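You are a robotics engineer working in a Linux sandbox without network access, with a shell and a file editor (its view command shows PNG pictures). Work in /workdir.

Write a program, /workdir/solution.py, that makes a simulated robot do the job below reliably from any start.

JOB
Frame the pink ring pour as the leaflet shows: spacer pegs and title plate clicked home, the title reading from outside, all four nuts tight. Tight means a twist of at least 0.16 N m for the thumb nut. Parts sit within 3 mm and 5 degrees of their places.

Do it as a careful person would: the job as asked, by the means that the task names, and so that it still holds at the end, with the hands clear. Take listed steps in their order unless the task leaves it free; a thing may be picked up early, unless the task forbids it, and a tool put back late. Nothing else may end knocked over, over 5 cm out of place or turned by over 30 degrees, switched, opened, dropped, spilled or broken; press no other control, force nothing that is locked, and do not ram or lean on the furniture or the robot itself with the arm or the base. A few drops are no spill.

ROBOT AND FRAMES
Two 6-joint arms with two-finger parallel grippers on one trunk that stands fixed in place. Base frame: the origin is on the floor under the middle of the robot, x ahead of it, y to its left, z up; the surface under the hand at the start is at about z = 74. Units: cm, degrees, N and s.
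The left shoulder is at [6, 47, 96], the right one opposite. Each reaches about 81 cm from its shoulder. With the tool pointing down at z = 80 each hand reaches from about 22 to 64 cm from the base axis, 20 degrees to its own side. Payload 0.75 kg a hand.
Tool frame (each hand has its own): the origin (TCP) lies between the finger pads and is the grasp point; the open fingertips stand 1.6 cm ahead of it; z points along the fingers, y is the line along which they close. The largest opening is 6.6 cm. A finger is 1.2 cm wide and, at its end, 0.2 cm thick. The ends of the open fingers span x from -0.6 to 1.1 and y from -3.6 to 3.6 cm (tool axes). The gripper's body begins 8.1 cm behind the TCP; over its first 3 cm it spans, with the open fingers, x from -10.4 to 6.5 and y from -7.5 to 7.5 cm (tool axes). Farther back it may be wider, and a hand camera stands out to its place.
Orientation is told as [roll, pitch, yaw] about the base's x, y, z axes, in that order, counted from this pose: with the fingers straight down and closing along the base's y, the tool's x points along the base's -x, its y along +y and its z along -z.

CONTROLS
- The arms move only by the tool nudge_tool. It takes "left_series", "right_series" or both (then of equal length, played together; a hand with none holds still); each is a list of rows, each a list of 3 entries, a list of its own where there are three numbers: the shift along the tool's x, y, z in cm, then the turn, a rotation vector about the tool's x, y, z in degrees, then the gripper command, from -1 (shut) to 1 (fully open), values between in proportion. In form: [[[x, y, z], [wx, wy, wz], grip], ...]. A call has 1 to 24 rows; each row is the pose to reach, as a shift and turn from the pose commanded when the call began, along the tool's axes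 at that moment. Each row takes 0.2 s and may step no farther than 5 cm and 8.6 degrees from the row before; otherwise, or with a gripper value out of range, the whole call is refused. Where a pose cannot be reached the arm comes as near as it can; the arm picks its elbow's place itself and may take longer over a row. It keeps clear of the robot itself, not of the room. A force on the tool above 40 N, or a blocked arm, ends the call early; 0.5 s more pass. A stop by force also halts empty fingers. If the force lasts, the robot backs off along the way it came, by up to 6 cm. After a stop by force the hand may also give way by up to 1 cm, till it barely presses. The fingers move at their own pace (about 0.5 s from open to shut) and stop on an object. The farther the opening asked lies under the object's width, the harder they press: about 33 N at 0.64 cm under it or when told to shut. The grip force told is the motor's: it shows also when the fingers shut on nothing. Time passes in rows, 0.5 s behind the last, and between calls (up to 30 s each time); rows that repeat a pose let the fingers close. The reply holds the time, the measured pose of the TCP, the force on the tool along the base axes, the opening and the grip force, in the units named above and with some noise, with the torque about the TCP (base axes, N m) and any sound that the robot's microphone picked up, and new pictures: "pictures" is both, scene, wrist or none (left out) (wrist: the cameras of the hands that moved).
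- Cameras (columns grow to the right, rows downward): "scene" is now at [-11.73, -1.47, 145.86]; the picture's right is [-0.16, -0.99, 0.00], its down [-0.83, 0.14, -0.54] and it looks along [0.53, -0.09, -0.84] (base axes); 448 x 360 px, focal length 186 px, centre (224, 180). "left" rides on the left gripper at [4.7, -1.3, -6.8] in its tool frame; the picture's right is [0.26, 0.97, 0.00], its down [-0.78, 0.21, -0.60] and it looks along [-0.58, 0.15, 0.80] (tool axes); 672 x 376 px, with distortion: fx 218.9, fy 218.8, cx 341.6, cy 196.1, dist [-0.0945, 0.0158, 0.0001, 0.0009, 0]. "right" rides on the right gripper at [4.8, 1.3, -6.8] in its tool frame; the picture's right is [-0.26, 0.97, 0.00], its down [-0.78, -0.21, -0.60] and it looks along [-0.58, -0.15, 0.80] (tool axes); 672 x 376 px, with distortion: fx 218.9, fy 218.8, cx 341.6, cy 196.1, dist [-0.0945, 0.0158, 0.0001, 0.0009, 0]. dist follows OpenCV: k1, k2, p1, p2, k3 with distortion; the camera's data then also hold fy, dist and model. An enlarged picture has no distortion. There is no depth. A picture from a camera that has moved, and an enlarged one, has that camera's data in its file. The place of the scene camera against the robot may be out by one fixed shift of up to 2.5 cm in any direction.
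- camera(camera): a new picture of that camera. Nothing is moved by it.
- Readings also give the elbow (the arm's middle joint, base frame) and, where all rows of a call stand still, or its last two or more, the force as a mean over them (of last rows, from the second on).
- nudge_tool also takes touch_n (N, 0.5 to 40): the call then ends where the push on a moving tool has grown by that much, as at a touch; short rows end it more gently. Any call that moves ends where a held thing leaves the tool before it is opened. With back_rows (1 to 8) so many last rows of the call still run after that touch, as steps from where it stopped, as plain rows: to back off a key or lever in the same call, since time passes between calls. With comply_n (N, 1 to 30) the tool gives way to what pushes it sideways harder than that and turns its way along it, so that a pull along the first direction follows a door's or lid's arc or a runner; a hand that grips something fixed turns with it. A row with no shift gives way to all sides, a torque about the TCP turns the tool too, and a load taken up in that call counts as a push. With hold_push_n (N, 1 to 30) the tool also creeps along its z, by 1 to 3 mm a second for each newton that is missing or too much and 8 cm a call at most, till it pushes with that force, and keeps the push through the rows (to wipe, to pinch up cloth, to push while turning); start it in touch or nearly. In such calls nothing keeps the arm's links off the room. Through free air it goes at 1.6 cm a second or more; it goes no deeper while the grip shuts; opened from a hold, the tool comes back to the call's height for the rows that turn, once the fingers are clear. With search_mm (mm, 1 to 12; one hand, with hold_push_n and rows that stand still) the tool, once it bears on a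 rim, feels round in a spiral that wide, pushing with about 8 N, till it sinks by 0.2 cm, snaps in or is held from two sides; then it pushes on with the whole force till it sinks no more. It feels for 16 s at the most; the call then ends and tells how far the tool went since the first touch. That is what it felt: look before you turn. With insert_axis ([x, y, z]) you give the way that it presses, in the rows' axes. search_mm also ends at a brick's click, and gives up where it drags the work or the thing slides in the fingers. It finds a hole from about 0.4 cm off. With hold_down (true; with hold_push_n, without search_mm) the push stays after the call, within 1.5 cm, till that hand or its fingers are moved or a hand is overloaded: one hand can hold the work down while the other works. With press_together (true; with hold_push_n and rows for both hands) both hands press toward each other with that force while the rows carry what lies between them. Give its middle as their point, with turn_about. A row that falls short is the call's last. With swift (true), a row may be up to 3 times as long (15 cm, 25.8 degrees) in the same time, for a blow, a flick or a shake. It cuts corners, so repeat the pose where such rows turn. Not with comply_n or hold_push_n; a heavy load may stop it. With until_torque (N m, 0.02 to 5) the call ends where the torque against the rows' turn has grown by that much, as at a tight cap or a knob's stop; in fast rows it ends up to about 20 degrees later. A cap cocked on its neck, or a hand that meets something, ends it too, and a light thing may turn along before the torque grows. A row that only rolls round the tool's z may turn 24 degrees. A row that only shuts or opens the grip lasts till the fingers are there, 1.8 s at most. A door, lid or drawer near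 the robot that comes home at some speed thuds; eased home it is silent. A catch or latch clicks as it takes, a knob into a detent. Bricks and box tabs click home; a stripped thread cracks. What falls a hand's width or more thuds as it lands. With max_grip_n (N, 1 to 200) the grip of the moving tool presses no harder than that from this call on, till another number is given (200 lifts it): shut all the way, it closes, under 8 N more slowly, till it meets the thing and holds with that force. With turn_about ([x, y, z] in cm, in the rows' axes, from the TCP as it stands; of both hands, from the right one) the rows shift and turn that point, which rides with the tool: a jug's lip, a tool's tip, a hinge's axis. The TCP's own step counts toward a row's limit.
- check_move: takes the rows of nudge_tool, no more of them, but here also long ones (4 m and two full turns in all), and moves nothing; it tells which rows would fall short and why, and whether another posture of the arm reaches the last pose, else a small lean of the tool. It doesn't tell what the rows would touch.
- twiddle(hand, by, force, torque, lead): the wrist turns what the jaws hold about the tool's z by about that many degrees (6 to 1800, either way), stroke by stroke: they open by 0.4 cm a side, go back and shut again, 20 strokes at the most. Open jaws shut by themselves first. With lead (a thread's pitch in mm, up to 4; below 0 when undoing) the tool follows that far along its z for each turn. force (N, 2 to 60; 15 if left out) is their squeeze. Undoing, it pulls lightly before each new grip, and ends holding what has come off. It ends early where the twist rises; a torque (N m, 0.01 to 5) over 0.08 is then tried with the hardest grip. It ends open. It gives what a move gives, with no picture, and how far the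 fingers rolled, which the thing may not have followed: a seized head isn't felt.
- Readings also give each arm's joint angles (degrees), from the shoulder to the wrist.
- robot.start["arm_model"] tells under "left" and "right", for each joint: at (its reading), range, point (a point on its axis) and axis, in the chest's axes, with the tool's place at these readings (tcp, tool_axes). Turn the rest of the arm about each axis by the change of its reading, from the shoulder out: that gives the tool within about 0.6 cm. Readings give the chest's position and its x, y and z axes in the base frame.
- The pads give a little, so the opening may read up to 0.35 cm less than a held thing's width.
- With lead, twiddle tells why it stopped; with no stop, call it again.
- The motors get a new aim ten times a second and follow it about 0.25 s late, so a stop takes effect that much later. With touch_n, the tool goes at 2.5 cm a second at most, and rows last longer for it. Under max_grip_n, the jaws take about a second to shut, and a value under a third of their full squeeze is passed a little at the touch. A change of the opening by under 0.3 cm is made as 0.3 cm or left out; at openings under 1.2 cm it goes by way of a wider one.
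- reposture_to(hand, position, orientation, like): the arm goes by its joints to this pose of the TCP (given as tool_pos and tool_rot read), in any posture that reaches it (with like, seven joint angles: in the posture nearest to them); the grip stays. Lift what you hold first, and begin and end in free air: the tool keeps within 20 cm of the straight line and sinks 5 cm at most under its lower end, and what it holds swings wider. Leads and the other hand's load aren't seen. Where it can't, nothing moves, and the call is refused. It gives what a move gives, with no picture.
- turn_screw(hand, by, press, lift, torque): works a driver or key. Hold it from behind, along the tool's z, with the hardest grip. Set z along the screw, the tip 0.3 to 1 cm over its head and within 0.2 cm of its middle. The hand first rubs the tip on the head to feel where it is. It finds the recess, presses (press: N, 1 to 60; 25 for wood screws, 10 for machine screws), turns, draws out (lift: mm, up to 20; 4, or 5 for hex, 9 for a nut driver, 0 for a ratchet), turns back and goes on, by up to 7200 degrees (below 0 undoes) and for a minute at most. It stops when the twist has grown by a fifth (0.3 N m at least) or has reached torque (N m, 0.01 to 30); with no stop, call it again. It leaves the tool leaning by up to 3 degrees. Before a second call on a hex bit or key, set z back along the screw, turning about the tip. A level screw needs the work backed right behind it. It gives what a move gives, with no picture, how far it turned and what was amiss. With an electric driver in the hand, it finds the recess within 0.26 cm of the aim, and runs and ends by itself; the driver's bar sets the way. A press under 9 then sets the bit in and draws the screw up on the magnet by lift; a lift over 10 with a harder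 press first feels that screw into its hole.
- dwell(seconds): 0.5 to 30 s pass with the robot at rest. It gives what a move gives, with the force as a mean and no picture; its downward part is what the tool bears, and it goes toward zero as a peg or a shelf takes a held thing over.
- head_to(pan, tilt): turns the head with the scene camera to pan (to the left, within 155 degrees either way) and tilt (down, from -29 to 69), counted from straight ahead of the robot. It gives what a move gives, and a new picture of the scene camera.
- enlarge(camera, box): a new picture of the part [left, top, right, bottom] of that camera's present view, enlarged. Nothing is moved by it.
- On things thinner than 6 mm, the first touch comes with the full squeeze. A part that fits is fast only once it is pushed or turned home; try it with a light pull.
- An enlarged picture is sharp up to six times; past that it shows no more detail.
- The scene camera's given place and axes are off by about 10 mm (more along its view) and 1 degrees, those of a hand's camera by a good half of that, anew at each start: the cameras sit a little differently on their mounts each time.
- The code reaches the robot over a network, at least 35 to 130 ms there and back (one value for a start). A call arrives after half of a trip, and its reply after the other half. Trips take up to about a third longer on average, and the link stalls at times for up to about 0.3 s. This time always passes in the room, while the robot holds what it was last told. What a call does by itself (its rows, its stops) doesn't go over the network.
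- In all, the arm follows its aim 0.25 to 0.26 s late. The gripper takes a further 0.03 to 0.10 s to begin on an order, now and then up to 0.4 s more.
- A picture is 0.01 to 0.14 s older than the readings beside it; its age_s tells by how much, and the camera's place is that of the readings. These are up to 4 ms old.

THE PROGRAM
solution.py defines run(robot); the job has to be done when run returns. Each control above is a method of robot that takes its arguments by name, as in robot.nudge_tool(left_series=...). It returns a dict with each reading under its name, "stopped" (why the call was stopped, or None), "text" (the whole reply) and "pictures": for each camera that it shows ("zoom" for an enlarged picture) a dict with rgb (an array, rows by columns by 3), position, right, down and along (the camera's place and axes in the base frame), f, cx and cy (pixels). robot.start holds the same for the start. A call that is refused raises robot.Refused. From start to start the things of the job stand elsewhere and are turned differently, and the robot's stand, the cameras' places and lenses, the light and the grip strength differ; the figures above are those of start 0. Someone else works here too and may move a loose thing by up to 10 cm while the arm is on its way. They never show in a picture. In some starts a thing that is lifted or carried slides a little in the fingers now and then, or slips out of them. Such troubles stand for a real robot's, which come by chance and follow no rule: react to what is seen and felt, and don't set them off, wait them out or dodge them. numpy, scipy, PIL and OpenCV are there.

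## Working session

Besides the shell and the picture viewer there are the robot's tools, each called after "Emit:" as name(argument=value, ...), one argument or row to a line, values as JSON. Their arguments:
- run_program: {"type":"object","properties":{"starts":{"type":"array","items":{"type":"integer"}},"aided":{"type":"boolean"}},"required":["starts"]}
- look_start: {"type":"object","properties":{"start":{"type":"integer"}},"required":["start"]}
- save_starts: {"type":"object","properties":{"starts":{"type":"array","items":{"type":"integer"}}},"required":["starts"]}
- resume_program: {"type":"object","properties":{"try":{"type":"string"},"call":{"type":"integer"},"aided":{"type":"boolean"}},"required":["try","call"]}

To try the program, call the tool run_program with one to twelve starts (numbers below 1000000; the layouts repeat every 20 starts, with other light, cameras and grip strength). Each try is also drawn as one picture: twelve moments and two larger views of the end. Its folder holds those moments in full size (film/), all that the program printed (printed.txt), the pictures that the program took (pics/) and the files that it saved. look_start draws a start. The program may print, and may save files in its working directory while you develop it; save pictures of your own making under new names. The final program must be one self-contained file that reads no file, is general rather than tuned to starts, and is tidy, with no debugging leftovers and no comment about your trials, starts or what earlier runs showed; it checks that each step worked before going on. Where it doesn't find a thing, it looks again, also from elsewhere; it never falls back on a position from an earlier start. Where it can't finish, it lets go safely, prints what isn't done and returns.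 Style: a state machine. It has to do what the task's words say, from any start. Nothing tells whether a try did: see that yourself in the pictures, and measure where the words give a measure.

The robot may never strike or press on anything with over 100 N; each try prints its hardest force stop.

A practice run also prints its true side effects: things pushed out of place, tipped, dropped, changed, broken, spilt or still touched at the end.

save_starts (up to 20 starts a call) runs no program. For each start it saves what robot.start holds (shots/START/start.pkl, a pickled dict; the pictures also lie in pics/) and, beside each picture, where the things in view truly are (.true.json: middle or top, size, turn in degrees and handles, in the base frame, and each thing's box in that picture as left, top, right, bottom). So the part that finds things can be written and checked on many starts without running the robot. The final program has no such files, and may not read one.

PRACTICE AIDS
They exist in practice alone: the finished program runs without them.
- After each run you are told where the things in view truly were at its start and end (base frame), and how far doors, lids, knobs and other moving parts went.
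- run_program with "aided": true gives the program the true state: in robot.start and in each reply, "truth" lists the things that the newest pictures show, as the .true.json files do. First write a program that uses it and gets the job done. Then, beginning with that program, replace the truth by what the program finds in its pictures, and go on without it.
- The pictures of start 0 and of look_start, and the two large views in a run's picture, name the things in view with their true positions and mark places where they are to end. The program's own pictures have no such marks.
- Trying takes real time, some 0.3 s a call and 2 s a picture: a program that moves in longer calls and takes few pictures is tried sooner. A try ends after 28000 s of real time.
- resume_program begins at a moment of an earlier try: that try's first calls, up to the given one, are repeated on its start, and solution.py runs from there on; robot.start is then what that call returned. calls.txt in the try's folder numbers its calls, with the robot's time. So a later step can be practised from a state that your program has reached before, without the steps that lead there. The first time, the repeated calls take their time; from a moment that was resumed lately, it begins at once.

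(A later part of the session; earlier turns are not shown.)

```bash
cd /workdir && cat src/j_fitting.py src/k_job.py
```

```text
# ---------------------------------------------------------------------------- fitting the parts

TIGHT, SNUG, PITCH = 0.26, 0.1, 0.1  # N m, N m, cm for each turn


def edgewise(y, z, pitch, flip, width=WIDEST):
    """The tool pose that points at the picture's left edge and has its lower fingertip at (0, y, z)."""
    c, s = np.cos(np.radians(pitch)), np.sin(np.radians(pitch))
    along, across = np.array([0, -c, -s]), flip * np.array([0, -s, c])
    R = np.stack([np.cross(across, along), across, along], 1)
    return pose(R, np.array([0, y, z]) - R @ (TIP - [0, flip * width / 2, 0]))


def propped(angle):
    """The picture with its left edge raised, and the rim of its right edge against the pegs' cones."""
    return shift(0, -5.45, 0) @ twist([0, 0, 0, angle, 0, 0]) @ shift(0, 5.55, 0)


class Fitter:
    """Puts each kind of part on its seat and makes it fast. `fast` tells whether the last one clicked or got tight."""

    def __init__(self, hands):
        self.hands, self.bench = hands, hands.bench
        self.fast, self.flip = False, 1

    def insert(self, place):
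        """Bring the held part into its place on the frame. Tells whether it went in; if so, it has been let go."""
        self.fast = False
        skills = {PEGS: self._insert_peg, PLATES: self._insert_plate, NUTS: self._start_nut, PAINTINGS: self._insert_painting}
        return skills.get(self.hands.thing.kind, self._insert_rail)(place)

    def measure(self, seat, wide):
        """Where the part on a seat is, in that seat's axes, as seen by a hand. None if it is not there."""
        hands, bench, kind = self.hands, self.bench, seat.kind
        thing = Thing(kind, bench.back @ seat.pose)
        bench.track_frame(wide, [thing.solid()])
        place = thing.pose = bench.seen_back @ seat.pose
        view = hands.view(wide, thing)
        if kind.small or kind is PAINTINGS:
            fit = examine(thing, view, bench.screens())
        else:
            view += bench.overhead(hands.arm, [thing.solid()])
            fits = [Fit(view, kind.shape, shift(z=z) @ place, (0.1, 0.1, 0.3, 1, 2, 0.5), others=bench.screens())
                    for z in (0, 1.3)]
            fit = max(fits, key=lambda fit: fit.quality)
        if fit.quality < 0.5:
            return None
        return min((inverse(place) @ fit.pose @ spin for spin in kind.turns), key=lambda T: abs(yaw_of(T)))

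    # pegs and plate

    def _click(self, point):
        """Push harder and harder, until the part snaps in."""
        arm = self.hands.arm
        arm.heard.clear()
        for force in (5, 10, 14, 18, 22, 26):
            arm.push(-force * UP, point)
            self.fast = "snap" in " ".join(arm.heard)
            if self.fast:
                break

    def _push_in(self, target, pins):
        """Feel the pins, whose tips are at a point of the held part, into their holes and click them home."""
        hands = self.hands
        hands.line_up(target, 1.05, pins)
        hands.bring(target, 0.4, 0.25)
        hands.arm.wiggle(0.15)
        self._click(apply(hands.held, pins))
        if self.fast or hands.height_over(target) < 0.4:
            hands.let_go()
            return True
        hands.arm.push(np.zeros(3), rest=0)
        return False

    def _insert_peg(self, place):
        return self._push_in(self.hands.hover(place, 1.9)[0], (0, 0, -1.5))

    def _insert_plate(self, place):
        """The rail has play on its studs, so its holes are measured on their own."""
        hands, seat = self.hands, LOWER_SEATS[0].pose
        _, view = hands.hover(place, 2.4)
        rail = Fit(view, LOWER_RAIL[:1] + PLATE_HOLES, self.bench.seen_back @ seat, (0.05, 0.05, 0.01, 0.05, 0.05, 0.2),
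                   (8, 5, 3, 3), [hands.thing.solid()])
        return self._push_in(rail.pose @ inverse(seat) @ place, (0, 0, -1.1))

    def _best_tool(self, tools, width, kind):
        """Choose an arm and one of some tool poses, each given with a cost of its own. Gives its index."""
        hands = self.hands
        costs = np.array([hands.costs(arm, [T for _, T in tools], width, Thing(kind, None)) + [cost for cost, _ in tools]
                          + 2 * (arm is not hands.arm) for arm in hands.arms])
        if costs.min() == np.inf:
            raise Setback(f"no hand reaches the {kind.name} on the frame")
        arm, index = np.unravel_index(costs.argmin(), costs.shape)
        hands.use(hands.arms[arm])
        return index

    def press_plate(self, seen):
        """Press the plate home with the shut fingertips."""
        tools = [(abs(tilt) / 8, seen @ holding((0, 0, abs(tilt) / 100), spin, tilt))
                 for spin in range(0, 360, 30) for tilt in (-24, -12, 0, 12, 24)]
        goal, arm = tools[self._best_tool(tools, 0, PLATES)][1], self.hands.arm
        arm.set_opening(0)
        self.hands.go(shift(z=2) @ goal)
        arm.line_up(shift(z=0.25) @ goal)
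        arm.move(shift(z=-0.3) @ goal, 0.25, rest=2)
        self._click(TIP)
        arm.push(np.zeros(3), rest=0)
        arm.set_opening(3)
        arm.withdraw(7)

    # rails

    def _insert_rail(self, place):
        """Thread the rail onto its studs, and slide it down bearing outward, so that the laps pass each other."""
        hands = self.hands
        lap = hands.thing.kind.shape[1].low[2]
        top = STUD_TOP - lap
        target, _ = hands.hover(place, top + 1.3)
        hands.line_up(target, top + 0.25, (0, 0, lap), 0.25)
        hands.bring(target, top - 0.7, 0.2)
        if hands.height_over(target) > top - 0.3:
            return False
        target = shift(*self.bench.back[:3, :3] @ place[:3, 3] / 100) @ target
        height, wiggles = hands.height_over(target), 0
        while height > 0.15 and wiggles < 4:
            before = height
            hands.bring(target, max(height - 0.6, -0.4), 0.2)
            if hands.height_over(target) > max(before - 0.25, 0.15):
                hands.arm.wiggle(0.25 + 0.08 * wiggles)
            height = hands.height_over(target)
            wiggles += height > before - 0.25
        if height < 0.45:
            hands.let_go()
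        return height < 0.45

    # nuts

    def _start_nut(self, place):
        """Set the nut on its stud, and give it a first half turn."""
        hands, arm = self.hands, self.hands.arm
        target, _ = hands.hover(place, 2.3)
        hands.line_up(target, 1.35, (0, 0, -1.2))
        hands.bring(target, 0.45, 0.2)
        if hands.height_over(target) > 0.7:
            arm.wiggle(0.25)
        if hands.height_over(target) > 0.9:
            return False
        hold, room = inverse(target) @ arm.goal, 155 - arm.side * arm.joints[5]
        arm.follow([target @ flat(0, 0, -PITCH * angle / 360, -angle) @ hold for angle in np.arange(0, min(room, 200), 8)], 1)
        hands.let_go()
        return True

    def tighten(self, seat, height):
        """Run a nut down stroke by stroke, fast while it is high, and turn it slowly once it is snug."""
        place = self.bench.seen_back @ seat.pose
        tools = [(0, place @ flat(0, 0, max(height - 0.1, 0.15), yaw) @ NUT_GRIP) for yaw in range(0, 360, 45)]
        goal, arm = tools[self._best_tool(tools, 2.0, NUTS)][1], self.hands.arm
        goal = goal @ flat(0, 0, 0, -arm.side * arm.joints_for(goal)[5])
        arm.set_opening(2.0 + NUTS.spare)
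        self.hands.go(shift(z=2.2) @ goal)
        self.hands.grasp(goal, 2.0, NUTS.name)
        snug, torque = False, TIGHT
        for stroke in range(16):
            sink = np.clip((inverse(place) @ arm.tool() @ inverse(NUT_GRIP))[2, 3] - max(height - 0.2, 0.1), 0, 0.15)
            if snug:
                self.fast = arm.roll(70, 0, 3, until_torque=torque)
                snug, torque = False, max(torque - 0.03, 0.2)
            else:
                room = 152 - arm.side * arm.joints[5]
                snug = arm.roll(room, sink, 23 if height > 0.35 else 8, until_torque=SNUG)
                height -= PITCH * room / 360
            arm.open_to(2.0 + NUTS.spare)
            if self.fast:
                break
            arm.roll(-max(arm.side * arm.joints[5] - 60, 1) if snug else -152 - arm.side * arm.joints[5])
            arm.open_to(0)
            if abs(arm.width - 1.85) > 0.3:
                raise Setback("the fingers lost the thumb nut")
        arm.open_to(2.0 + NUTS.spare)
        arm.withdraw()

    # the picture

    def take_painting(self, thing):
        """The picture is wider than the hand opens, so the left hand takes it by its edge, from the side."""
        hands, arm = self.hands, self.hands.arms[0]
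        arm.set_opening(WIDEST)
        fit = examine(thing, [hands.look_from(apply(thing.pose, (0, 2, 1.8)), 12, [arm])], ())
        if fit.quality < 0.6:
            hands.failures.append(arm.goal)
            raise Setback("the picture is not where it was seen")
        T = thing.pose = levelled(fit.pose, fit.pose[2, 3])
        flip = self.flip = max((1, -1), key=lambda side: arm.slack(T @ edgewise(5.2, -0.9, 20, side)))
        arm.travel(T @ edgewise(9.8, 1.6, 21, flip), CARRY_HEIGHT + 2.5, rest=2)
        arm.line_up(T @ edgewise(9.2, -0.85, 20, flip), TIP - [0, flip * WIDEST / 2, 0], tolerance=0.2, spin_tolerance=3)
        arm.move(T @ edgewise(5.2, -0.9, 20, flip), 0.8, rest=2)
        for width in (5.2, 3.8, 2.6, 0):
            arm.open_to(width)
        if abs(arm.width - 1.75) > 0.4:
            raise Setback("the fingers missed the picture")
        hands.lift(thing, inverse(edgewise(4.85, 0.9, 0, flip, 0)), shift(z=4.8) @ arm.goal)

    def _insert_painting(self, place):
        target, _ = self.hands.hover(place @ propped(19), 4.4)
        self.hands.line_up(target, 1.3, (0, -5.55, 0), 0.8)
        self.lay_painting(target @ inverse(propped(19)))
        return True

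    def lay_painting(self, place):
        """Set the picture's right edge down, lower its left edge, and draw the lower finger out from under it."""
        hands, arm = self.hands, self.hands.arm
        hands.bring(place @ propped(19), 0, 0.3)
        lower, higher = (apply(place @ propped(angle), (0, 5.5, 0.9)) for angle in (12, 19))
        arm.move(shift(*lower - higher) @ arm.goal, 0.3, rest=2)
        hands.thing = None
        for width in (2.4, 3.2, 4.2, 5.4, WIDEST):
            arm.open_to(width)
        arm.move(place @ edgewise(6.2, -0.3, 23, self.flip), 0.3, rest=2)
        for y, z, pitch, step in ((7.2, -0.4, 26, 0.4), (8.6, -0.3, 33, 0.4), (9.6, 6.2, 33, 1.5)):
            arm.move(place @ edgewise(y, z, pitch, self.flip), step)

    def nudge_painting(self, seen):
        """Push the edge that stands out most to its place, so that the picture drops over the cones."""
        place, pushes = self.bench.seen_back @ PAINTING_SEAT.pose, []
        for side in (flat(0, 0, 0, yaw) for yaw in range(0, 360, 90)):
            for point in ((7.6, -4.5, 0), (7.6, 0, 0), (7.6, 4.5, 0)):
                excess, _, rise = apply(inverse(place @ side) @ seen @ side, point) - point
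                pushes += [(abs(tilt) / 12 + abs(point[1]) / 20 - 12 * excess, excess, place @ side,
                            holding((7.75, point[1], max(rise, 0) + 0.9), spin, tilt))
                           for spin in (-90, 90) for tilt in (-24, -12, 0, 12, 24)]
        _, excess, side, touch = pushes[self._best_tool([(cost, side @ touch) for cost, _, side, touch in pushes], 0, PLATES)]
        arm, start = self.hands.arm, side @ shift(excess + 0.7) @ touch
        arm.set_opening(0)
        self.hands.go(shift(z=3) @ start)
        arm.line_up(start, tolerance=0.15, spin_tolerance=4)
        arm.move(side @ shift(-0.15) @ touch, 0.15, rest=3)
        arm.move(side @ shift(0.6) @ touch, 0.4)
        arm.withdraw()


# ---------------------------------------------------------------------------- the state machine

class Job:
    """Each state is a method that does one step, checks it, and returns the next state."""

    MOST_STEPS, MOST_SETBACKS = 400, 40

    def __init__(self, robot):
        self.robot, self.overview = robot, Overview(robot)
        self.arms = Arm(robot, "left"), Arm(robot, "right")
        self.bench = self.hands = self.turner = self.fitter = None
        self.seat = None  # the seat that is being filled
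        self.place = None  # where on the frame the held part is to go
        self.placed = False  # whether a part lies on the seat, not yet found to be fast
        self.seen = None  # how that part was last seen, in the seat's axes
        self.origin = None  # where the picture was taken from
        self.station = None  # where the frame is being brought
        self.steps = self.setbacks = self.tries = self.searches = 0

    def run(self, state):
        while state and self.steps < self.MOST_STEPS and self.setbacks < self.MOST_SETBACKS:
            state = self.step(state)
        self.finish()

    def step(self, state):
        self.steps += 1
        try:
            return state()
        except (Setback, self.robot.Refused) as setback:
            print(f"{state.__name__}: {setback}")
            self.setbacks += 1
            return self.recover if self.bench else self.prepare

    # getting ready

    def prepare(self):
        """Find the frame back, and learn from it where the hands truly are."""
        for arm in self.arms:
            arm.resync()
            arm.park()
        pan, tilt = HEAD_AIMS[self.setbacks % len(HEAD_AIMS)]
        self.robot.head_to(pan=pan, tilt=tilt)
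        first = self.overview.find_back()
        calibration = Calibration(self.arms, first)
        for arm in self.arms:
            used = calibration.learn(arm)
            arm.park()
            if used < 5:
                raise Setback(f"the {arm.name} hand hardly sees the frame back")
        last = self.overview.find_back()
        if np.linalg.norm(np.subtract(*self.overview.wide.pixels([first[:3, 3], last[:3, 3]]))) > 0.6:
            raise Setback("the frame back has moved")
        self.bench = Bench(self.overview, calibration.back, last)
        self.hands = Hands(self.arms, self.bench)
        self.turner, self.fitter = Turner(self.hands), Fitter(self.hands)
        return self.survey

    def survey(self):
        for arm in self.arms:
            arm.park()
        self.bench.survey()
        return self.choose

    def search(self):
        """A part is missing: look again with the head, and then over the whole board with the hands."""
        bench, self.searches = self.bench, self.searches + 1
        if self.searches > 4:
            return None
        self.survey()
        for y in (36, 24, 12, 0, -12, -24, -36):
            if not self.missing():
                break
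            point = apply(bench.board, (-12 + 4 * (self.searches % 3), y, 0))
            for thing in bench.spot_things([self.hands.look_from(point, 14)]):
                if thing.kind in self.missing() or all(distance(thing.pose, known.pose) > 3 for known in bench.loose):
                    bench.loose.append(thing)
        return self.choose

    # deciding

    def due(self):
        """The open seats of the leaflet's present step."""
        return next(filter(None, map(self.bench.open_seats, STEPS)), [])

    def missing(self):
        return {seat.kind for seat in self.due() if not self.bench.things(seat.kind)}

    def choose(self):
        self.tries = 0
        if self.missing():
            return self.search
        if PAINTING_SEAT in self.due():
            self.seat = PAINTING_SEAT
            return self.take_painting
        if self.due():
            self.station, self.seat = self.turner.plan(self.due())
            return self.take if self.station is self.bench.back else self.make_room
        self.station = self.bench.home
        return None if near(self.bench.back, self.station, 1.5, 6) else self.turn_frame

    # moving the frame and the parts about

    def make_room(self):
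        """Put aside what the turning frame would hit."""
        self.survey()
        for thing in self.turner.in_the_way():
            _, spot = self.hands.best_spot(thing)
            if spot is not None:
                return self.shift_to(thing, spot, self.make_room)
        return self.turn_frame

    def turn_frame(self):
        self.tries += 1
        if self.tries > 6:
            self.turner.dead_ends.append(self.station @ self.seat.pose)
            raise Setback("the frame does not get to where it is wanted")
        self.turner.drag(self.station)
        return self.choose if near(self.bench.back, self.station, 1.2, 6) else self.turn_frame

    def relay(self):
        """No hand can bring a part to the seat from where it lies, so one is first put where a hand can."""
        place = self.bench.back @ self.seat.pose
        options = [(*self.hands.best_spot(thing, place), thing) for thing in self.bench.things(self.seat.kind)]
        _, spot, thing = min(options, key=lambda option: option[0])
        if spot is None:
            self.turner.dead_ends.append(place)
            raise Setback(f"no {thing.kind.name} can be brought to its seat")
        return self.shift_to(thing, spot, self.take)

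    def shift_to(self, thing, spot, then):
        target = self.hands.fetch(thing, spot, thing.kind.holds)
        if target is None:
            self.hands.failures.append(thing.pose @ holding((0, 0, 0)))
            raise Setback(f"the {thing.kind.name} cannot be put aside")
        self.hands.set_down(target)
        return then

    # filling a seat

    def take(self):
        hands, kind = self.hands, self.seat.kind
        place = self.bench.back @ self.seat.pose
        way = cheapest(hands.best_way(thing, place, kind.mounting) for thing in self.bench.things(kind))
        if way is None:
            return self.relay
        target = hands.fetch(way.thing, place, kind.mounting)
        if target is None:
            return self.choose
        self.place, self.tries = inverse(self.bench.back) @ target, 0
        return self.insert

    def take_painting(self):
        thing = self.bench.things(PAINTINGS)[0]
        self.fitter.take_painting(thing)
        self.place, self.origin = self.seat.pose, thing.pose
        return self.insert

    def insert(self):
        self.placed, self.tries = True, self.tries + 1
        if self.fitter.insert(self.place):
            self.tries = 0
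            return self.verify
        if self.tries < 3:
            return self.insert
        self.hands.failures.append(self.hands.arm.goal)
        raise Setback(f"the {self.seat.kind.name} does not go in")

    def verify(self):
        """Look at the seat, and tell from what is seen and what was felt whether it is done."""
        hands, bench, seat, kind = self.hands, self.bench, self.seat, self.seat.kind
        middle = (bench.back @ seat.pose)[:3, 3]
        in_view = self.tries == 0 and kind is not PAINTINGS and distance(hands.arm.goal, pose(None, middle)) < 9
        wide = hands.arm.look() if in_view else hands.look_from(middle, 7 if kind.small else 13)
        self.seen, self.tries = self.fitter.measure(seat, wide), self.tries + 1
        if self.seen is None and self.tries < 3:
            hands.failures.append(hands.arm.goal)
            return self.verify
        if self.seen is None:
            self.placed = False
            raise Setback(f"the {kind.name} is not on its seat")
        off, height, tilt = distance(self.seen, np.eye(4)), self.seen[2, 3], tilt_of(self.seen)
        if kind.small:
            done = self.fitter.fast and off < 0.4 and height < 0.35
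        else:
            done = off < 0.3 and height < 0.4 and (kind is not PAINTINGS or angle_between(self.seen, np.eye(4)) < 2.5)
        if done:
            bench.fill(seat)
            self.placed, self.searches = False, 0
            return self.choose
        if self.tries < 8 and (kind is PAINTINGS or kind in (NUTS, PLATES) and off < 0.4 and tilt < 15):
            return self.fasten
        self.placed = False
        bench.loose.append(Thing(kind, bench.seen_back @ seat.pose @ self.seen))
        return None if kind is PAINTINGS else self.take

    def fasten(self):
        seen = self.bench.seen_back @ self.seat.pose @ self.seen
        if self.seat.kind is NUTS:
            self.fitter.tighten(self.seat, self.seen[2, 3])
        elif self.seat.kind is PLATES:
            self.fitter.press_plate(seen)
        else:
            self.fitter.nudge_painting(seen)
        return self.verify

    # setbacks and the end

    def recover(self):
        """Get the hand clear and empty, and find out how things stand."""
        self.empty_hand()
        return self.verify if self.placed else self.survey

    def empty_hand(self):
        hands, arm = self.hands, self.hands.arm
        if hands.thing is None or arm.width < 0.8:
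            hands.thing = None
            if arm.tool()[2, 3] < CARRY_HEIGHT - 2:
                arm.open_to(WIDEST if tilt_of(arm.goal) < 125 else arm.width + 0.8)
                arm.withdraw()
            arm.resync()
            return
        self.placed = False
        arm.move(shift(z=4) @ arm.goal, 0.8, rest=2)
        arm.resync()
        if hands.thing.kind is PAINTINGS:
            hands.carry(self.origin @ propped(19), 1.5)
            self.fitter.lay_painting(shift(z=-0.4) @ self.origin)
        else:
            hands.put_down()

    def finish(self):
        for _ in range(3):
            try:
                if self.bench:
                    self.empty_hand()
                for arm in self.arms:
                    arm.park()
                break
            except (Setback, self.robot.Refused) as setback:
                print(f"finish: {setback}")
        undone = [seat.kind.name for seat in (self.bench.open_seats(SEATS) if self.bench else SEATS)]
        print("Not done: " + ", ".join(undone) + "." if undone else "The picture is framed.")


def run(robot):
    job = Job(robot)
    job.run(job.prepare)
```

```bash
cd /workdir && cat src/dev.py mk.sh x1.py an11.py an12.py an13.py an14.py sh.py; ls runs | tail -30; df -h . | tail -1; nproc
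```

```text
# ======== development harness (not part of the final program)
import pickle, os, sys, time, traceback, json, glob
np.set_printoptions(precision=2, suppress=True, linewidth=200)
class Recorder:
    def __init__(s, robot):
        s._r = robot; s.start = robot.start; s.Refused = robot.Refused; s.log = []; s.n = 0; s.t = 0; s.truth = {}
        s._rec('start', {}, robot.start)
    def _rec(s, name, k, r):
        e = {a: v for a, v in r.items() if a != 'pictures'}
        e['pictures'] = {c: {a: v for a, v in p.items() if a != 'rgb'} for c, p in (r.get('pictures') or {}).items()}
        s.t = r.get('time_s', s.t); s.log.append((s.n, name, k, e))
    def __getattr__(s, name):
        if name.startswith('_'): raise AttributeError(name)
        f = getattr(s._r, name)
        def g(**k):
            s.n += 1
            try: r = f(**k)
            except s.Refused as e:
                s.log.append((s.n, name, k, {'refused': str(e)})); raise
            s._rec(name, k, r)
            x = [l for l in r.get('text', '').split('\n') if l and not l.startswith(('left_', 'right_', 'chest', 'head pan', 'time_s', 'left joints', 'right joints', 'taken', 'truth', 'stops so far'))]
            if x and name not in ('camera', 'enlarge'): print('    #%d %.0fs %s: %s' % (s.n, s.t, name, ' | '.join(x)[:400]))
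            return r
        return g
    def __reduce__(s): return (dict, ())
    def save(s): pickle.dump(s.log, open('log.pkl', 'wb'))
class Replay:
    class Refused(Exception): pass
    def __init__(s, folder):
        s.folder = folder; s.log = pickle.load(open(folder + '/log.pkl', 'rb')); s.i = 0; s.n = s.log[0][0]; s.t = 0
        have = sorted({int(os.path.basename(f).split('_')[0]) for f in glob.glob(folder + '/pics/*.png')} - {0}); want = [e[0] for e in s.log[1:] if e[3].get('pictures')]
        s.num = dict(zip(want[::-1], have[::-1])); s.start = s.get(0)
    def get(s, i):
        n, name, k, e = s.log[i]
        if 'refused' in e: raise s.Refused(e['refused'])
        e = dict(e); s.t = e.get('time_s', s.t)
        fs = {c: '%s/pics/%03d_%s.png' % (s.folder, s.num.get(n, 0), c) for c in e['pictures']}
        e['pictures'] = {c: dict(p, rgb=np.ascontiguousarray(cv2.imread(fs[c])[..., ::-1])) for c, p in e['pictures'].items() if os.path.exists(fs[c])}
        return e
    def seek(s, n): s.i = [e[0] for e in s.log].index(n); s.n = n
    def __getattr__(s, name):
        if name.startswith('_'): raise AttributeError(name)
        def g(**k):
            s.i += 1; s.n += 1
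            if s.i >= len(s.log) or s.log[s.i][1] != name: raise SystemExit('replay diverges at call %d: %s' % (s.n, name))
            return s.get(s.i)
        return g
    def __reduce__(s): return (dict, ())
    def save(s): pass
def overlay(fit, k=0, sc=1):
    o = fit.outlines[k]; a = sum(len(x.points) for x in fit.outlines[:k]); m = fit.matched[a:a + len(o.points)]
    im = cv2.resize(o.picture.rgb[..., ::-1].copy(), None, fx=sc, fy=sc, interpolation=cv2.INTER_CUBIC)
    for (u, v), g in zip(o.picture.pixels(apply(fit.pose, o.points)), m):
        cv2.circle(im, (int((u + .5) * sc * 16 - 8), int((v + .5) * sc * 16 - 8)), 14, (0, 255, 0) if g else (255, 0, 255), -1, cv2.LINE_AA, 4)
    return im
def drawn(picture, items, sc=1):
    im = cv2.resize(picture.rgb[..., ::-1].copy(), None, fx=sc, fy=sc, interpolation=cv2.INTER_CUBIC)
    for shape, T in items:
        for u, v in Outline(picture, shape, T).pixels:
            cv2.circle(im, (int((u + .5) * sc * 16 - 8), int((v + .5) * sc * 16 - 8)), 14, (0, 255, 0), -1, cv2.LINE_AA, 4)
    return im
def sheet(ims, cols, path='/workdir/v/a.png', sc=1):
    H = max(i.shape[0] for i in ims); W = max(i.shape[1] for i in ims); rows = -(-len(ims) // cols)
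    out = np.zeros((rows * H, cols * W, 3), np.uint8)
    for k, i in enumerate(ims): out[k // cols * H:k // cols * H + i.shape[0], k % cols * W:k % cols * W + i.shape[1]] = i
    cv2.imwrite(path, out if sc == 1 else cv2.resize(out, None, fx=sc, fy=sc, interpolation=cv2.INTER_AREA))
def P(T): return np.r_[T[:3, 3], yaw_of(T), tilt_of(T)]
def attach(job, r):
    job.robot = job.overview.robot = r
    for a in job.arms: a.robot = r
def checkpoint(job, tag=''):
    r = job.robot
    if isinstance(r, Recorder): pickle.dump((r.n, r.t, job), open('ck_%04d_%s.pkl' % (r.n, tag), 'wb')); r.save()
    print('== #%d %.0fs %s' % (r.n, r.t, tag))
def restore(r, folder, n):
    n, t, job = pickle.load(open(sorted(glob.glob('/workdir/runs/%s/ck_%04d_*.pkl' % (folder, n)))[-1], 'rb'))
    attach(job, r)
    if isinstance(r, Recorder): r.n = n; r.log[0] = (n,) + r.log[0][1:]
    return job
def truths(name, start):
    return [t for t in json.load(open('/workdir/shots/%d/pics/000_scene.true.json' % (start % 20)))['things'] if t['name'] == name]
def this_start(): return int(os.getcwd().split('start')[-1].split('_')[0])
def harness(robot, main):
    r = Recorder(robot); keep = sys.stdout; sys.stdout = open('out.txt', 'w', buffering=1)
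    try: main(r)
    except Exception: traceback.print_exc(file=sys.stdout); print('CRASH', traceback.format_exc()[-300:], file=keep)
    finally: r.save(); sys.stdout = keep
def revive(p): p.smooth = cv2.GaussianBlur(p.rgb.astype(np.float32), (0, 0), 0.7); return p
def shape_fit(views, fn, par, rounds=5, reaches=(10, 6, 4, 3), free=(.5, .5, .5, 5, 5, 5)):
    keys = list(par); par = dict(par)
    for k in range(rounds):
        H = np.eye(len(keys)); g = np.zeros(len(keys)); fits = []
        for v in views:
            fit = Fit([v[0]], fn(**par), v[1], free, reaches); v[1] = T = fit.pose; fits.append(fit)
            if not fit.outlines: continue
            o = fit.outlines[0]; eye = apply(inverse(T), v[0].camera[:3, 3]); r = o.misses(T); pts = o.points; J = []
            for key in keys:
                Q = np.concatenate([p.edges(eye) for p in fn(**dict(par, **{key: par[key] + 1e-4}))])[:, :3]
                if len(Q) == len(o.kept): o.points = Q[o.kept]; J.append((o.misses(T) - r) / 1e-4); o.points = pts
                else: J.append(0 * r)
            J = np.stack(J, 1); J[abs(J) > 500] = 0; K = np.stack([(o.misses(T @ twist(e * 1e-3)) - r) / 1e-3 for e in np.eye(6)], 1)
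            w = (o.weights / (1 + (r / (3 if k < rounds - 2 else 1.2)) ** 2) ** 2)[:, None]; M = np.linalg.inv(K.T @ (K * w) + np.diag(1 / np.array(free) ** 2)); C = J.T @ (K * w)
            H += J.T @ (J * w) - C @ M @ C.T; g += J.T @ (w[:, 0] * r) - C @ M @ (K.T @ (w[:, 0] * r))
        for key, x in zip(keys, np.clip(-np.linalg.solve(H, g), -.1, .1)): par[key] += x
    print({k: round(float(v), 3) for k, v in par.items()}, np.array([f.quality for f in fits]))
    return par, fits
def keep(name, im):
    cv2.imwrite(name + '.jpg', im)
def say(a, tag=''):
    T = a.tool(); print('  %-10s #%d tip %s miss %s rot %s F %s w %.2f' % (tag, a.robot.n, apply(T, TIP), apply(T, TIP) - apply(a.goal, TIP), turn_of(T @ inverse(a.goal)), a.force, a.width))

KINDS={k.name:k for k in (PEGS,NUTS,PLATES,DRILLED_RAILS,LOWER_RAILS,UPPER_RAILS,PAINTINGS)}
def kind_named(n): return KINDS[n]
Kind.__reduce__=lambda k:(kind_named,(k.name,))
Picture.__getstate__=lambda p:{k:v for k,v in p.__dict__.items() if k!='smooth'}
def _set(p,d): p.__dict__.update(d); revive(p)
Picture.__setstate__=_set
def seat_numbered(i): return SEATS[i]
Seat.__reduce__=lambda s:(seat_numbered,(SEATS.index(s),))
NOW={'r':None,'draw':True}
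def _n(): return NOW['r'].n if NOW['r'] is not None else -1
def _keepfit(fit,tag):
    if NOW['draw'] and fit.outlines and isinstance(NOW['r'],Recorder):
        ims=[overlay(fit,k) for k in range(len(fit.outlines))]
        for k,im in enumerate(ims): cv2.imwrite('f_%04d_%s%d.jpg'%(_n(),tag,k),im)
def _wrap(owner,name,after):
    f=getattr(owner,name) if not isinstance(owner,dict) else owner[name]
    def g(*a,**k):
        t=time.process_time(); res=f(*a,**k); after(res,time.process_time()-t,*a,**k); return res
    g.__name__=name
    if isinstance(owner,dict): owner[name]=g
    else: setattr(owner,name,g)
def _ex(fit,t,thing,view,*a,**k):
    print('  examine %s #%d q %.2f %s (was %s) %.1fs'%(thing.kind.name,_n(),fit.quality,P(fit.pose),P(thing.pose),t)); _keepfit(fit,'ex')
def _tf(fit,t,b,*a,**k):
    print('  frame #%d q %.2f %s %.1fs'%(_n(),fit.quality,P(fit.pose),t))
    if fit.quality<0.8: _keepfit(fit,'fr')
def _ch(res,t,h,view):
    print('  held #%d %s w %.2f'%(_n(),twist_of(h.held),h.arm.width))
    if NOW['draw'] and isinstance(NOW['r'],Recorder):
        for k,v in enumerate(view[-1:] if h.thing.kind.small else view): cv2.imwrite('f_%04d_held%d.jpg'%(_n(),k),drawn(v,[h.thing.solid()]))
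def _me(res,t,f,seat,wide): print('  measured #%d %s %s fast %s'%(_n(),seat.kind.name,None if res is None else P(res),f.fast))
def _sv(res,t,b):
    print('  survey %.1fs'%t,'; '.join('%s %s'%(x.kind.name,P(x.pose)[[0,1,3]].round(1)) for x in b.loose))
def _pl(res,t,tu,seats): print('  plan %.1fs back %s seat %d stay %s'%(t,P(res[0]),SEATS.index(res[1]),res[0] is tu.bench.back))
def _gr(res,t,h,goal,width,name): say(h.arm,'grasp '+h.arm.name)
def _lu(res,t,h,target,height,*a,**k): say(h.arm,'lineup %.2f'%h.height_over(target))
def _br(res,t,h,target,height,*a,**k): print('    bring #%d h %.2f -> %.2f F %s'%(_n(),height,h.height_over(target),h.arm.force))
def _ro(res,t,a,angle,*b,**k): print('    roll #%d %.0f j6 %.0f z %.2f w %.2f %s'%(_n(),angle,a.joints[5],a.tool()[2,3],a.width,a.stopped or ''))
def _bs(res,t,h,thing,place=None): print('  best_spot %.1fs %s %.2f %s'%(t,thing.kind.name,res[0],None if res[1] is None else P(res[1])))
def _bg(res,t,tu,route): print('  grip %.1fs %s %s n %d/%d'%(t,res[0].name,apply(res[1],TIP),res[2],len(route)))
def _cl(res,t,c,arm): print('  learned %s %d offsets %s back %s'%(arm.name,res,arm.offsets,P(c.back)))
_wrap(globals(),'examine',_ex); _wrap(Bench,'track_frame',_tf); _wrap(Hands,'check_hold',_ch); _wrap(Fitter,'measure',_me); _wrap(Bench,'survey',_sv)
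_wrap(Turner,'plan',_pl); _wrap(Hands,'grasp',_gr); _wrap(Hands,'line_up',_lu); _wrap(Hands,'bring',_br); _wrap(Arm,'roll',_ro); _wrap(Hands,'best_spot',_bs)
_wrap(Turner,'_best_grip',_bg); _wrap(Calibration,'learn',_cl)
class Stop(Exception): pass
_step=Job.step
def _dev_step(job,state):
    NOW['r']=job.robot; job.state_name=state.__name__
    checkpoint(job,state.__name__)
    if NOW.get('stop') and NOW['stop'](job,state.__name__): raise Stop()
    return _step(job,state)
Job.step=_dev_step
def go(r,stop=None):
    """Run the job from the start, or from the checkpoint whose readings match robot.start."""
    NOW['stop']=stop; NOW['r']=r; t=r.start.get('time_s',0); job=None; state='prepare'
    if t>0:
        for f in sorted(glob.glob('/workdir/runs/%s_start%d/ck_*.pkl'%(NOW.get('from','*'),this_start())))[::-1]:
            try: n,tt,j=pickle.load(open(f,'rb'))
            except Exception: continue
            if abs(tt-t)<0.051 and abs(j.arms[0].width-r.start['left_width'])<0.03:
                job=j; attach(job,r); r.n=n; r.log[0]=(n,)+r.log[0][1:]; state=job.state_name; print('resumed from',f); break
        assert job, 'no checkpoint at %s'%t
    else: job=Job(r)
    try: job.run(getattr(job,state))
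    except Stop: print('stopped')
    print('END steps %d setbacks %d t %.0f filled %d'%(job.steps,job.setbacks,r.t,len(job.bench.filled) if job.bench else 0))
    print('END steps %d setbacks %d t %.0f filled %d'%(job.steps,job.setbacks,r.t,len(job.bench.filled) if job.bench else 0),file=sys.__stdout__)
    return job
#!/bin/bash
# mk.sh [experiment.py] : build solution.py (dev) and lib.py
cd /workdir
cat src/[a-z]_*.py src/dev.py > lib.py
if [ -n "$1" ]; then (echo "import sys; sys.path.insert(0,'/workdir')"; echo "from lib import *"; cat $1; echo "def run(robot): harness(robot, main)") > solution.py; fi
python3 -c "import lib"
def main(r): go(r)
from lib import *
def trace(folder,ck,n0,n1,arm=None):
    r=Replay('runs/'+folder); n,t,job=pickle.load(open(sorted(glob.glob('runs/%s/ck_%04d_*.pkl'%(folder,ck)))[-1],'rb'))
    a=job.hands.arm if arm is None else job.arms[arm]
    for n,name,k,e in r.log:
        if n0<=n<=n1 and 'time_s' in e and name not in('camera','enlarge'):
            a._read(e); T=a.tool()
            rows=k.get(a.name+'_series',[])
            print(n,name[:5],len(rows),'%.1f'%e['time_s'],'tip',apply(T,TIP),'ax',apply(T,(0,0,1.6)),'rot',Rotation.from_matrix(T[:3,:3]@TOOL_DOWN).as_euler('xyz',degrees=True),'q',a.joints,'F',a.force,'w',a.width)
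if __name__=='__main__':
    trace(sys.argv[1],*map(int,sys.argv[2:]))
from lib import *
def at(folder,ck):
    r=Replay('runs/'+folder); n,t,job=pickle.load(open(sorted(glob.glob('runs/%s/ck_%04d_*.pkl'%(folder,ck)))[-1],'rb'))
    attach(job,r); r.seek(n); NOW['r']=r; return r,job
if __name__=='__main__':
  for ck in (334,383,496):
    r,job=at('034_start0',ck); h,b=job.hands,job.bench
    target,view=h.hover(job.place,5.1)
    r.i-=1; r.n-=1; head=b.overhead(h.arm,[h.thing.solid()])[0]
    others=[h.thing.solid()]
    print('rail rel',twist_of(inverse(target)@h.thing.pose))
    for name,pic in (('wrist',view[0]),('head',head)):
        for tag,shape,rest in (('slab+studs',SLAB+STUDS,[(b.frame()[9:],b.back)]),('painting',[s.placed(PAINTING_SEAT.pose) for s in PAINTING],[]),('all',b.frame(),[])):
            f=Fit([pic],shape,b.seen_back,(1,1,.02,.1,.1,2),others=others+rest)
            print(name,tag,'%.2f'%f.quality,f.count,twist_of(inverse(b.seen_back)@f.pose),np.sqrt(np.diag(f.spread)))
        f=Fit([pic],LOWER_RAIL,h.thing.pose,(1,1,.3,1,1,2))
        print(name,'rail','%.2f'%f.quality,f.count,twist_of(inverse(h.thing.pose)@f.pose),np.sqrt(np.diag(f.spread)))
    if ck==334: sheet([drawn(view[0],[(b.frame(),b.seen_back)],2),drawn(head,[(b.frame(),b.seen_back),h.thing.solid()],2)],1)
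from an12 import *
for s in (8,2,0,6):
    n,t,job=pickle.load(open(sorted(glob.glob('runs/034_start%d/ck_*'%s))[-1],'rb')); print(s,'flip',job.fitter.flip)
r=Replay('runs/034_start6'); a=job.arms[0]
for n,name,k,e in r.log:
    if "robot's body" in e.get('text',''):
        a._read(e); T=a.tool(); print(n,'tip',apply(T,TIP),'wrist',apply(T,(0,0,-20)),'motor',apply(T,(-10.4,0,-10.3)),'cam',apply(T,(6.5,0,-7)),'slide',apply(T,(0,7.6,-8)),apply(T,(0,-7.6,-8)),a.joints, e['text'].split('short by')[1][:25])
from an12 import *
for s in (0,8,6,2):
  folder='034_start%d'%s; T=None
  for f in sorted(glob.glob('runs/%s/ck_*'%folder)):
    n=int(f.split('ck_')[1][:4]); tag=f.split('_',3)[-1][:-4]
    if tag not in ('survey','make_room') or (s==2 and n>385) or (s==6 and 130<n<360): continue
    r,job=at(folder,n); b=job.bench
    try:
        while r.log[r.i+1][1]!='enlarge': r.i+=1
        pics=b._tiles()
    except (SystemExit,Exception) as e: print('x',e); continue
    T=b.board if T is None else T
    fits=[Fit(pics,BOARD+RACKS,T@flat(x,y,0,a),(3,3,.05,.2,.2,3),(16,12,8,5,3,2)) for x,y,a in ((0,0,0),(0,0,4),(0,0,-4),(0,2,0),(0,-2,0))]
    fit=max(fits,key=lambda f:f.quality); T=fit.pose
    print(s,n,tag,'%.2f'%fit.quality,P(inverse(b.board)@T))
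import sys,glob,os,cv2,numpy as np
from lib import sheet
d=sys.argv[1]; d=sorted(glob.glob('runs/*'))[-1] if d=='.' else glob.glob('runs/'+d+'*')[0]
fs=[f for p in (sys.argv[4:] or ['*.jpg']) for f in sorted(glob.glob(d+'/'+p))]
ims=[]
for f in fs:
    im=cv2.imread(f); im=np.ascontiguousarray(im[::-1,::-1]) if im.shape[1]==672 else im
    cv2.putText(im,os.path.basename(f),(4,16),0,.6,(0,255,255),1); ims.append(im)
sheet(ims,int(sys.argv[2]),sc=float(sys.argv[3]))
019_start10
019_start11
019_start12
019_start13
019_start14
019_start15
019_start16
019_start17
019_start18
019_start19
020_start8
021_start8
022_start8
023_start1
023_start2
023_start8
024_start8
025_start8
026_start8
027_start8
028_start8
029_start8
030_start8
031_start8
032_start8
033_start8
034_start0
034_start2
034_start6
034_start8
/dev/vda        252G  3.0G   79G   4% /
2
```

```bash
cd /workdir && grep -E "^==|grip |plan |frame #|: " runs/034_start0/out.txt | awk 'NR>60' | grep -v "nudge_tool: heard" | cut -c1-170 | head -190
```

```text
  frame #273 q 0.91 [ 46.74 -11.41  75.56  -0.59   0.02] 0.0s
== #273 427s choose
  plan 0.2s back [ 46.74 -11.41  75.61  -0.59   0.  ] seat 5 stay True
== #273 427s take
== #281 439s insert
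  frame #283 q 0.97 [ 46.64 -11.32  75.67  -0.43   0.08] 0.0s
== #301 469s verify
  frame #302 q 0.94 [ 46.74 -11.37  75.63  -0.5    0.11] 0.0s
== #303 469s choose
  plan 0.7s back [ 48.27 -10.13  75.61 -90.54   0.  ] seat 6 stay False
== #303 469s make_room
  frame #307 q 0.93 [ 46.72 -11.36  75.7   -0.83   0.63] 0.0s
== #307 473s turn_frame
  grip 0.1s right [-9.8  -6.    1.75] n 27/27
  frame #309 q 0.81 [ 46.71 -11.39  75.6   -0.8    0.12] 0.0s
  frame #317 q 0.65 [ 48.28  -9.44  75.63 -86.64   0.33] 0.3s
  frame #319 q 0.65 [ 48.17  -9.43  75.72 -88.3    0.46] 0.3s
  frame #321 q 0.59 [ 48.13  -9.8   75.69 -90.08   0.14] 0.3s
  frame #325 q 0.87 [ 48.22  -9.99  75.61 -90.47   0.17] 0.0s
== #325 501s choose
  plan 0.8s back [ 48.22  -9.99  75.61 -90.47   0.  ] seat 6 stay True
== #325 501s take
== #334 514s insert
  frame #336 q 0.93 [ 48.29  -9.95  75.56 -90.09   0.2 ] 0.0s
== #344 527s insert
  frame #346 q 0.91 [ 48.27  -9.97  75.58 -90.08   0.19] 0.0s
== #352 536s insert
  frame #354 q 0.90 [ 48.28  -9.96  75.58 -90.01   0.21] 0.0s
insert: the lower rail does not go in
== #360 545s recover
== #371 561s survey
  frame #375 q 0.95 [ 48.25  -9.93  75.73 -90.29   0.63] 0.0s
== #375 564s choose
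  plan 0.8s back [ 48.25  -9.93  75.61 -90.29   0.  ] seat 6 stay True
== #375 564s take
== #383 578s insert
  frame #385 q 0.85 [ 48.26  -9.94  75.57 -90.26   0.16] 0.0s
== #394 592s insert
  frame #396 q 0.82 [ 48.25  -9.96  75.58 -90.38   0.19] 0.0s
== #401 599s insert
  frame #403 q 0.92 [ 48.24  -9.98  75.59 -90.27   0.17] 0.0s
insert: the lower rail does not go in
== #408 607s recover
== #419 622s survey
  frame #423 q 0.94 [ 48.24  -9.95  75.72 -90.38   0.63] 0.0s
== #423 625s choose
  plan 0.7s back [ 48.24  -9.95  75.61 -90.38   0.  ] seat 6 stay True
== #423 625s take
== #433 642s insert
  frame #435 q 0.79 [ 48.23  -9.99  75.55 -90.2    0.18] 0.0s
== #440 651s insert
  frame #442 q 0.83 [ 48.24 -10.01  75.57 -90.19   0.14] 0.0s
== #448 660s insert
  frame #450 q 0.82 [ 48.23 -10.01  75.58 -90.24   0.12] 0.0s
insert: the lower rail does not go in
== #461 675s recover
== #471 690s survey
  frame #475 q 0.95 [ 48.28  -9.95  75.72 -90.27   0.62] 0.0s
== #475 693s choose
  plan 0.7s back [ 48.28  -9.95  75.61 -90.27   0.  ] seat 6 stay True
== #475 693s take
== #484 708s insert
  frame #486 q 0.95 [ 48.25 -10.    75.63 -90.45   0.12] 0.0s
== #496 723s insert
  frame #498 q 0.91 [ 48.24 -10.06  75.66 -90.47   0.15] 0.0s
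== #511 744s verify
  frame #512 q 0.87 [ 48.24  -9.98  75.61 -90.54   0.06] 0.0s
== #513 744s choose
  plan 1.3s back [ 48.24  -9.98  75.61 -90.54   0.  ] seat 7 stay True
== #513 744s take
== #522 758s insert
  frame #524 q 0.81 [ 48.21 -10.01  75.65 -90.56   0.1 ] 0.0s
== #540 793s verify
  frame #541 q 0.93 [ 48.28 -10.02  75.64 -90.54   0.2 ] 0.0s
== #542 793s choose
  plan 0.7s back [ 48.27 -10.13  75.61 179.46   0.  ] seat 8 stay False
== #542 793s make_room
  frame #546 q 0.92 [ 48.13  -9.95  75.86 -90.5    0.74] 0.0s
== #546 798s turn_frame
  grip 0.2s right [ 9.8  -6.    1.75] n 25/25
  frame #548 q 0.74 [ 48.18  -9.96  75.63 -90.6    0.21] 0.3s
  frame #557 q 0.73 [  48.52   -9.62   75.61 -176.12    0.16] 0.3s
turn_frame: the frame is not to be seen
== #559 820s recover
== #562 829s survey
  frame #566 q 0.89 [  48.41   -9.64   75.86 -177.84    0.59] 0.3s
== #566 834s choose
  plan 0.7s back [  48.41   -9.64   75.61 -177.84    0.  ] seat 8 stay True
== #566 834s take
== #575 849s insert
  frame #577 q 0.74 [  48.47   -9.77   75.67 -178.29    0.26] 0.3s
== #592 872s verify
  frame #593 q 0.75 [  48.48   -9.73   75.66 -178.3     0.34] 0.1s
== #594 872s choose
  plan 0.9s back [  48.48   -9.73   75.61 -178.3     0.  ] seat 11 stay True
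== #594 872s take
== #607 890s insert
  frame #610 q 0.86 [  48.47   -9.7    75.61 -178.02    0.27] 0.0s
== #621 913s verify
  frame #622 q 0.75 [  48.5    -9.71   75.54 -178.22    0.03] 0.2s
== #623 913s fasten
fasten: the rows must be a list of 1 to 24 entries
== #647 969s recover
== #650 973s verify
  frame #653 q 0.64 [  47.5   -10.12   75.91 -178.32    0.63] 0.6s
== #654 980s take
== #664 992s insert
  frame #667 q 0.63 [  47.78  -10.2    75.78 -178.63    0.24] 0.5s
== #676 1012s verify
  frame #677 q 0.79 [  47.7   -10.29   75.52 -179.18    0.06] 0.0s
== #678 1012s fasten
fasten: the rows must be a list of 1 to 24 entries
== #691 1040s recover
== #694 1044s verify
  frame #697 q 0.81 [  47.7   -10.31   75.68 -179.13    0.13] 0.1s
== #698 1051s fasten
fasten: the rows must be a list of 1 to 24 entries
== #710 1073s recover
== #713 1077s verify
  frame #716 q 0.83 [  47.64  -10.42   75.66 -179.13    0.13] 0.1s
== #717 1084s fasten
fasten: the rows must be a list of 1 to 24 entries
== #728 1105s recover
== #731 1109s verify
  frame #734 q 0.82 [  47.59  -10.51   75.67 -178.91    0.08] 0.1s
== #735 1116s fasten
fasten: the rows must be a list of 1 to 24 entries
== #747 1138s recover
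== #750 1143s verify
  frame #753 q 0.84 [  47.56  -10.6    75.66 -178.67    0.13] 0.1s
== #754 1149s fasten
fasten: the rows must be a list of 1 to 24 entries
== #766 1171s recover
== #769 1175s verify
  frame #772 q 0.85 [  47.52  -10.67   75.66 -178.44    0.16] 0.1s
== #773 1182s fasten
    #780 1194s nudge_tool: stopped in row 9 (right hand): the torque grew by the amount asked; the commanded pose is now the measured one
    roll #780 152 j6 60 z 80.56 w 1.75 stopped in row 9 (right hand): the torque grew by the amount asked; the commanded pose is now the measured one
    #784 1201s nudge_tool: stopped in row 7 (right hand): the torque grew by the amount asked; the commanded pose is now the measured one
    roll #784 70 j6 75 z 80.55 w 1.75 stopped in row 7 (right hand): the torque grew by the amount asked; the commanded pose is now the measured one
== #788 1206s verify
  frame #790 q 0.86 [  47.52  -10.7    75.69 -178.23    0.24] 0.1s
== #791 1210s choose
  plan 0.7s back [  47.52  -10.7    75.61 -178.23    0.  ] seat 12 stay True
== #791 1210s take
== #803 1226s insert
  frame #806 q 0.85 [  47.52  -10.61   75.6  -178.38    0.1 ] 0.0s
== #813 1244s verify
  frame #814 q 0.92 [  47.52  -10.57   75.61 -178.19    0.25] 0.1s
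== #815 1244s fasten
fasten: the rows must be a list of 1 to 24 entries
== #836 1289s recover
== #839 1293s verify
  frame #842 q 0.83 [  47.35  -10.71   75.64 -177.26    0.17] 0.1s
== #843 1300s fasten
fasten: the rows must be a list of 1 to 24 entries
== #855 1320s recover
== #858 1324s verify
  frame #861 q 0.85 [  47.31  -10.71   75.65 -176.97    0.2 ] 0.1s
== #862 1331s fasten
fasten: the rows must be a list of 1 to 24 entries
== #874 1351s recover
== #877 1355s verify
  frame #880 q 0.83 [  47.25  -10.78   75.63 -176.59    0.17] 0.1s
== #881 1362s fasten
fasten: the rows must be a list of 1 to 24 entries
== #892 1381s recover
== #895 1385s verify
  frame #898 q 0.84 [  47.26  -10.82   75.64 -176.52    0.22] 0.1s
== #899 1392s fasten
fasten: the rows must be a list of 1 to 24 entries
== #911 1414s recover
== #914 1418s verify
  frame #917 q 0.83 [  47.27  -10.89   75.65 -176.36    0.2 ] 0.1s
== #918 1424s fasten
fasten: the rows must be a list of 1 to 24 entries
== #930 1445s recover
== #933 1449s verify
  frame #936 q 0.83 [  47.27  -10.93   75.62 -176.18    0.21] 0.1s
== #937 1455s fasten
fasten: the rows must be a list of 1 to 24 entries
== #949 1475s recover
== #952 1479s verify
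  frame #955 q 0.82 [  47.25  -11.07   75.68 -175.73    0.21] 0.1s
== #956 1486s take
== #966 1498s insert
  frame #969 q 0.63 [  47.15  -11.23   75.88 -175.92    0.27] 0.4s
== #981 1520s verify
  frame #982 q 0.94 [  47.08  -10.96   75.67 -175.83    0.07] 0.1s
== #983 1520s fasten
```

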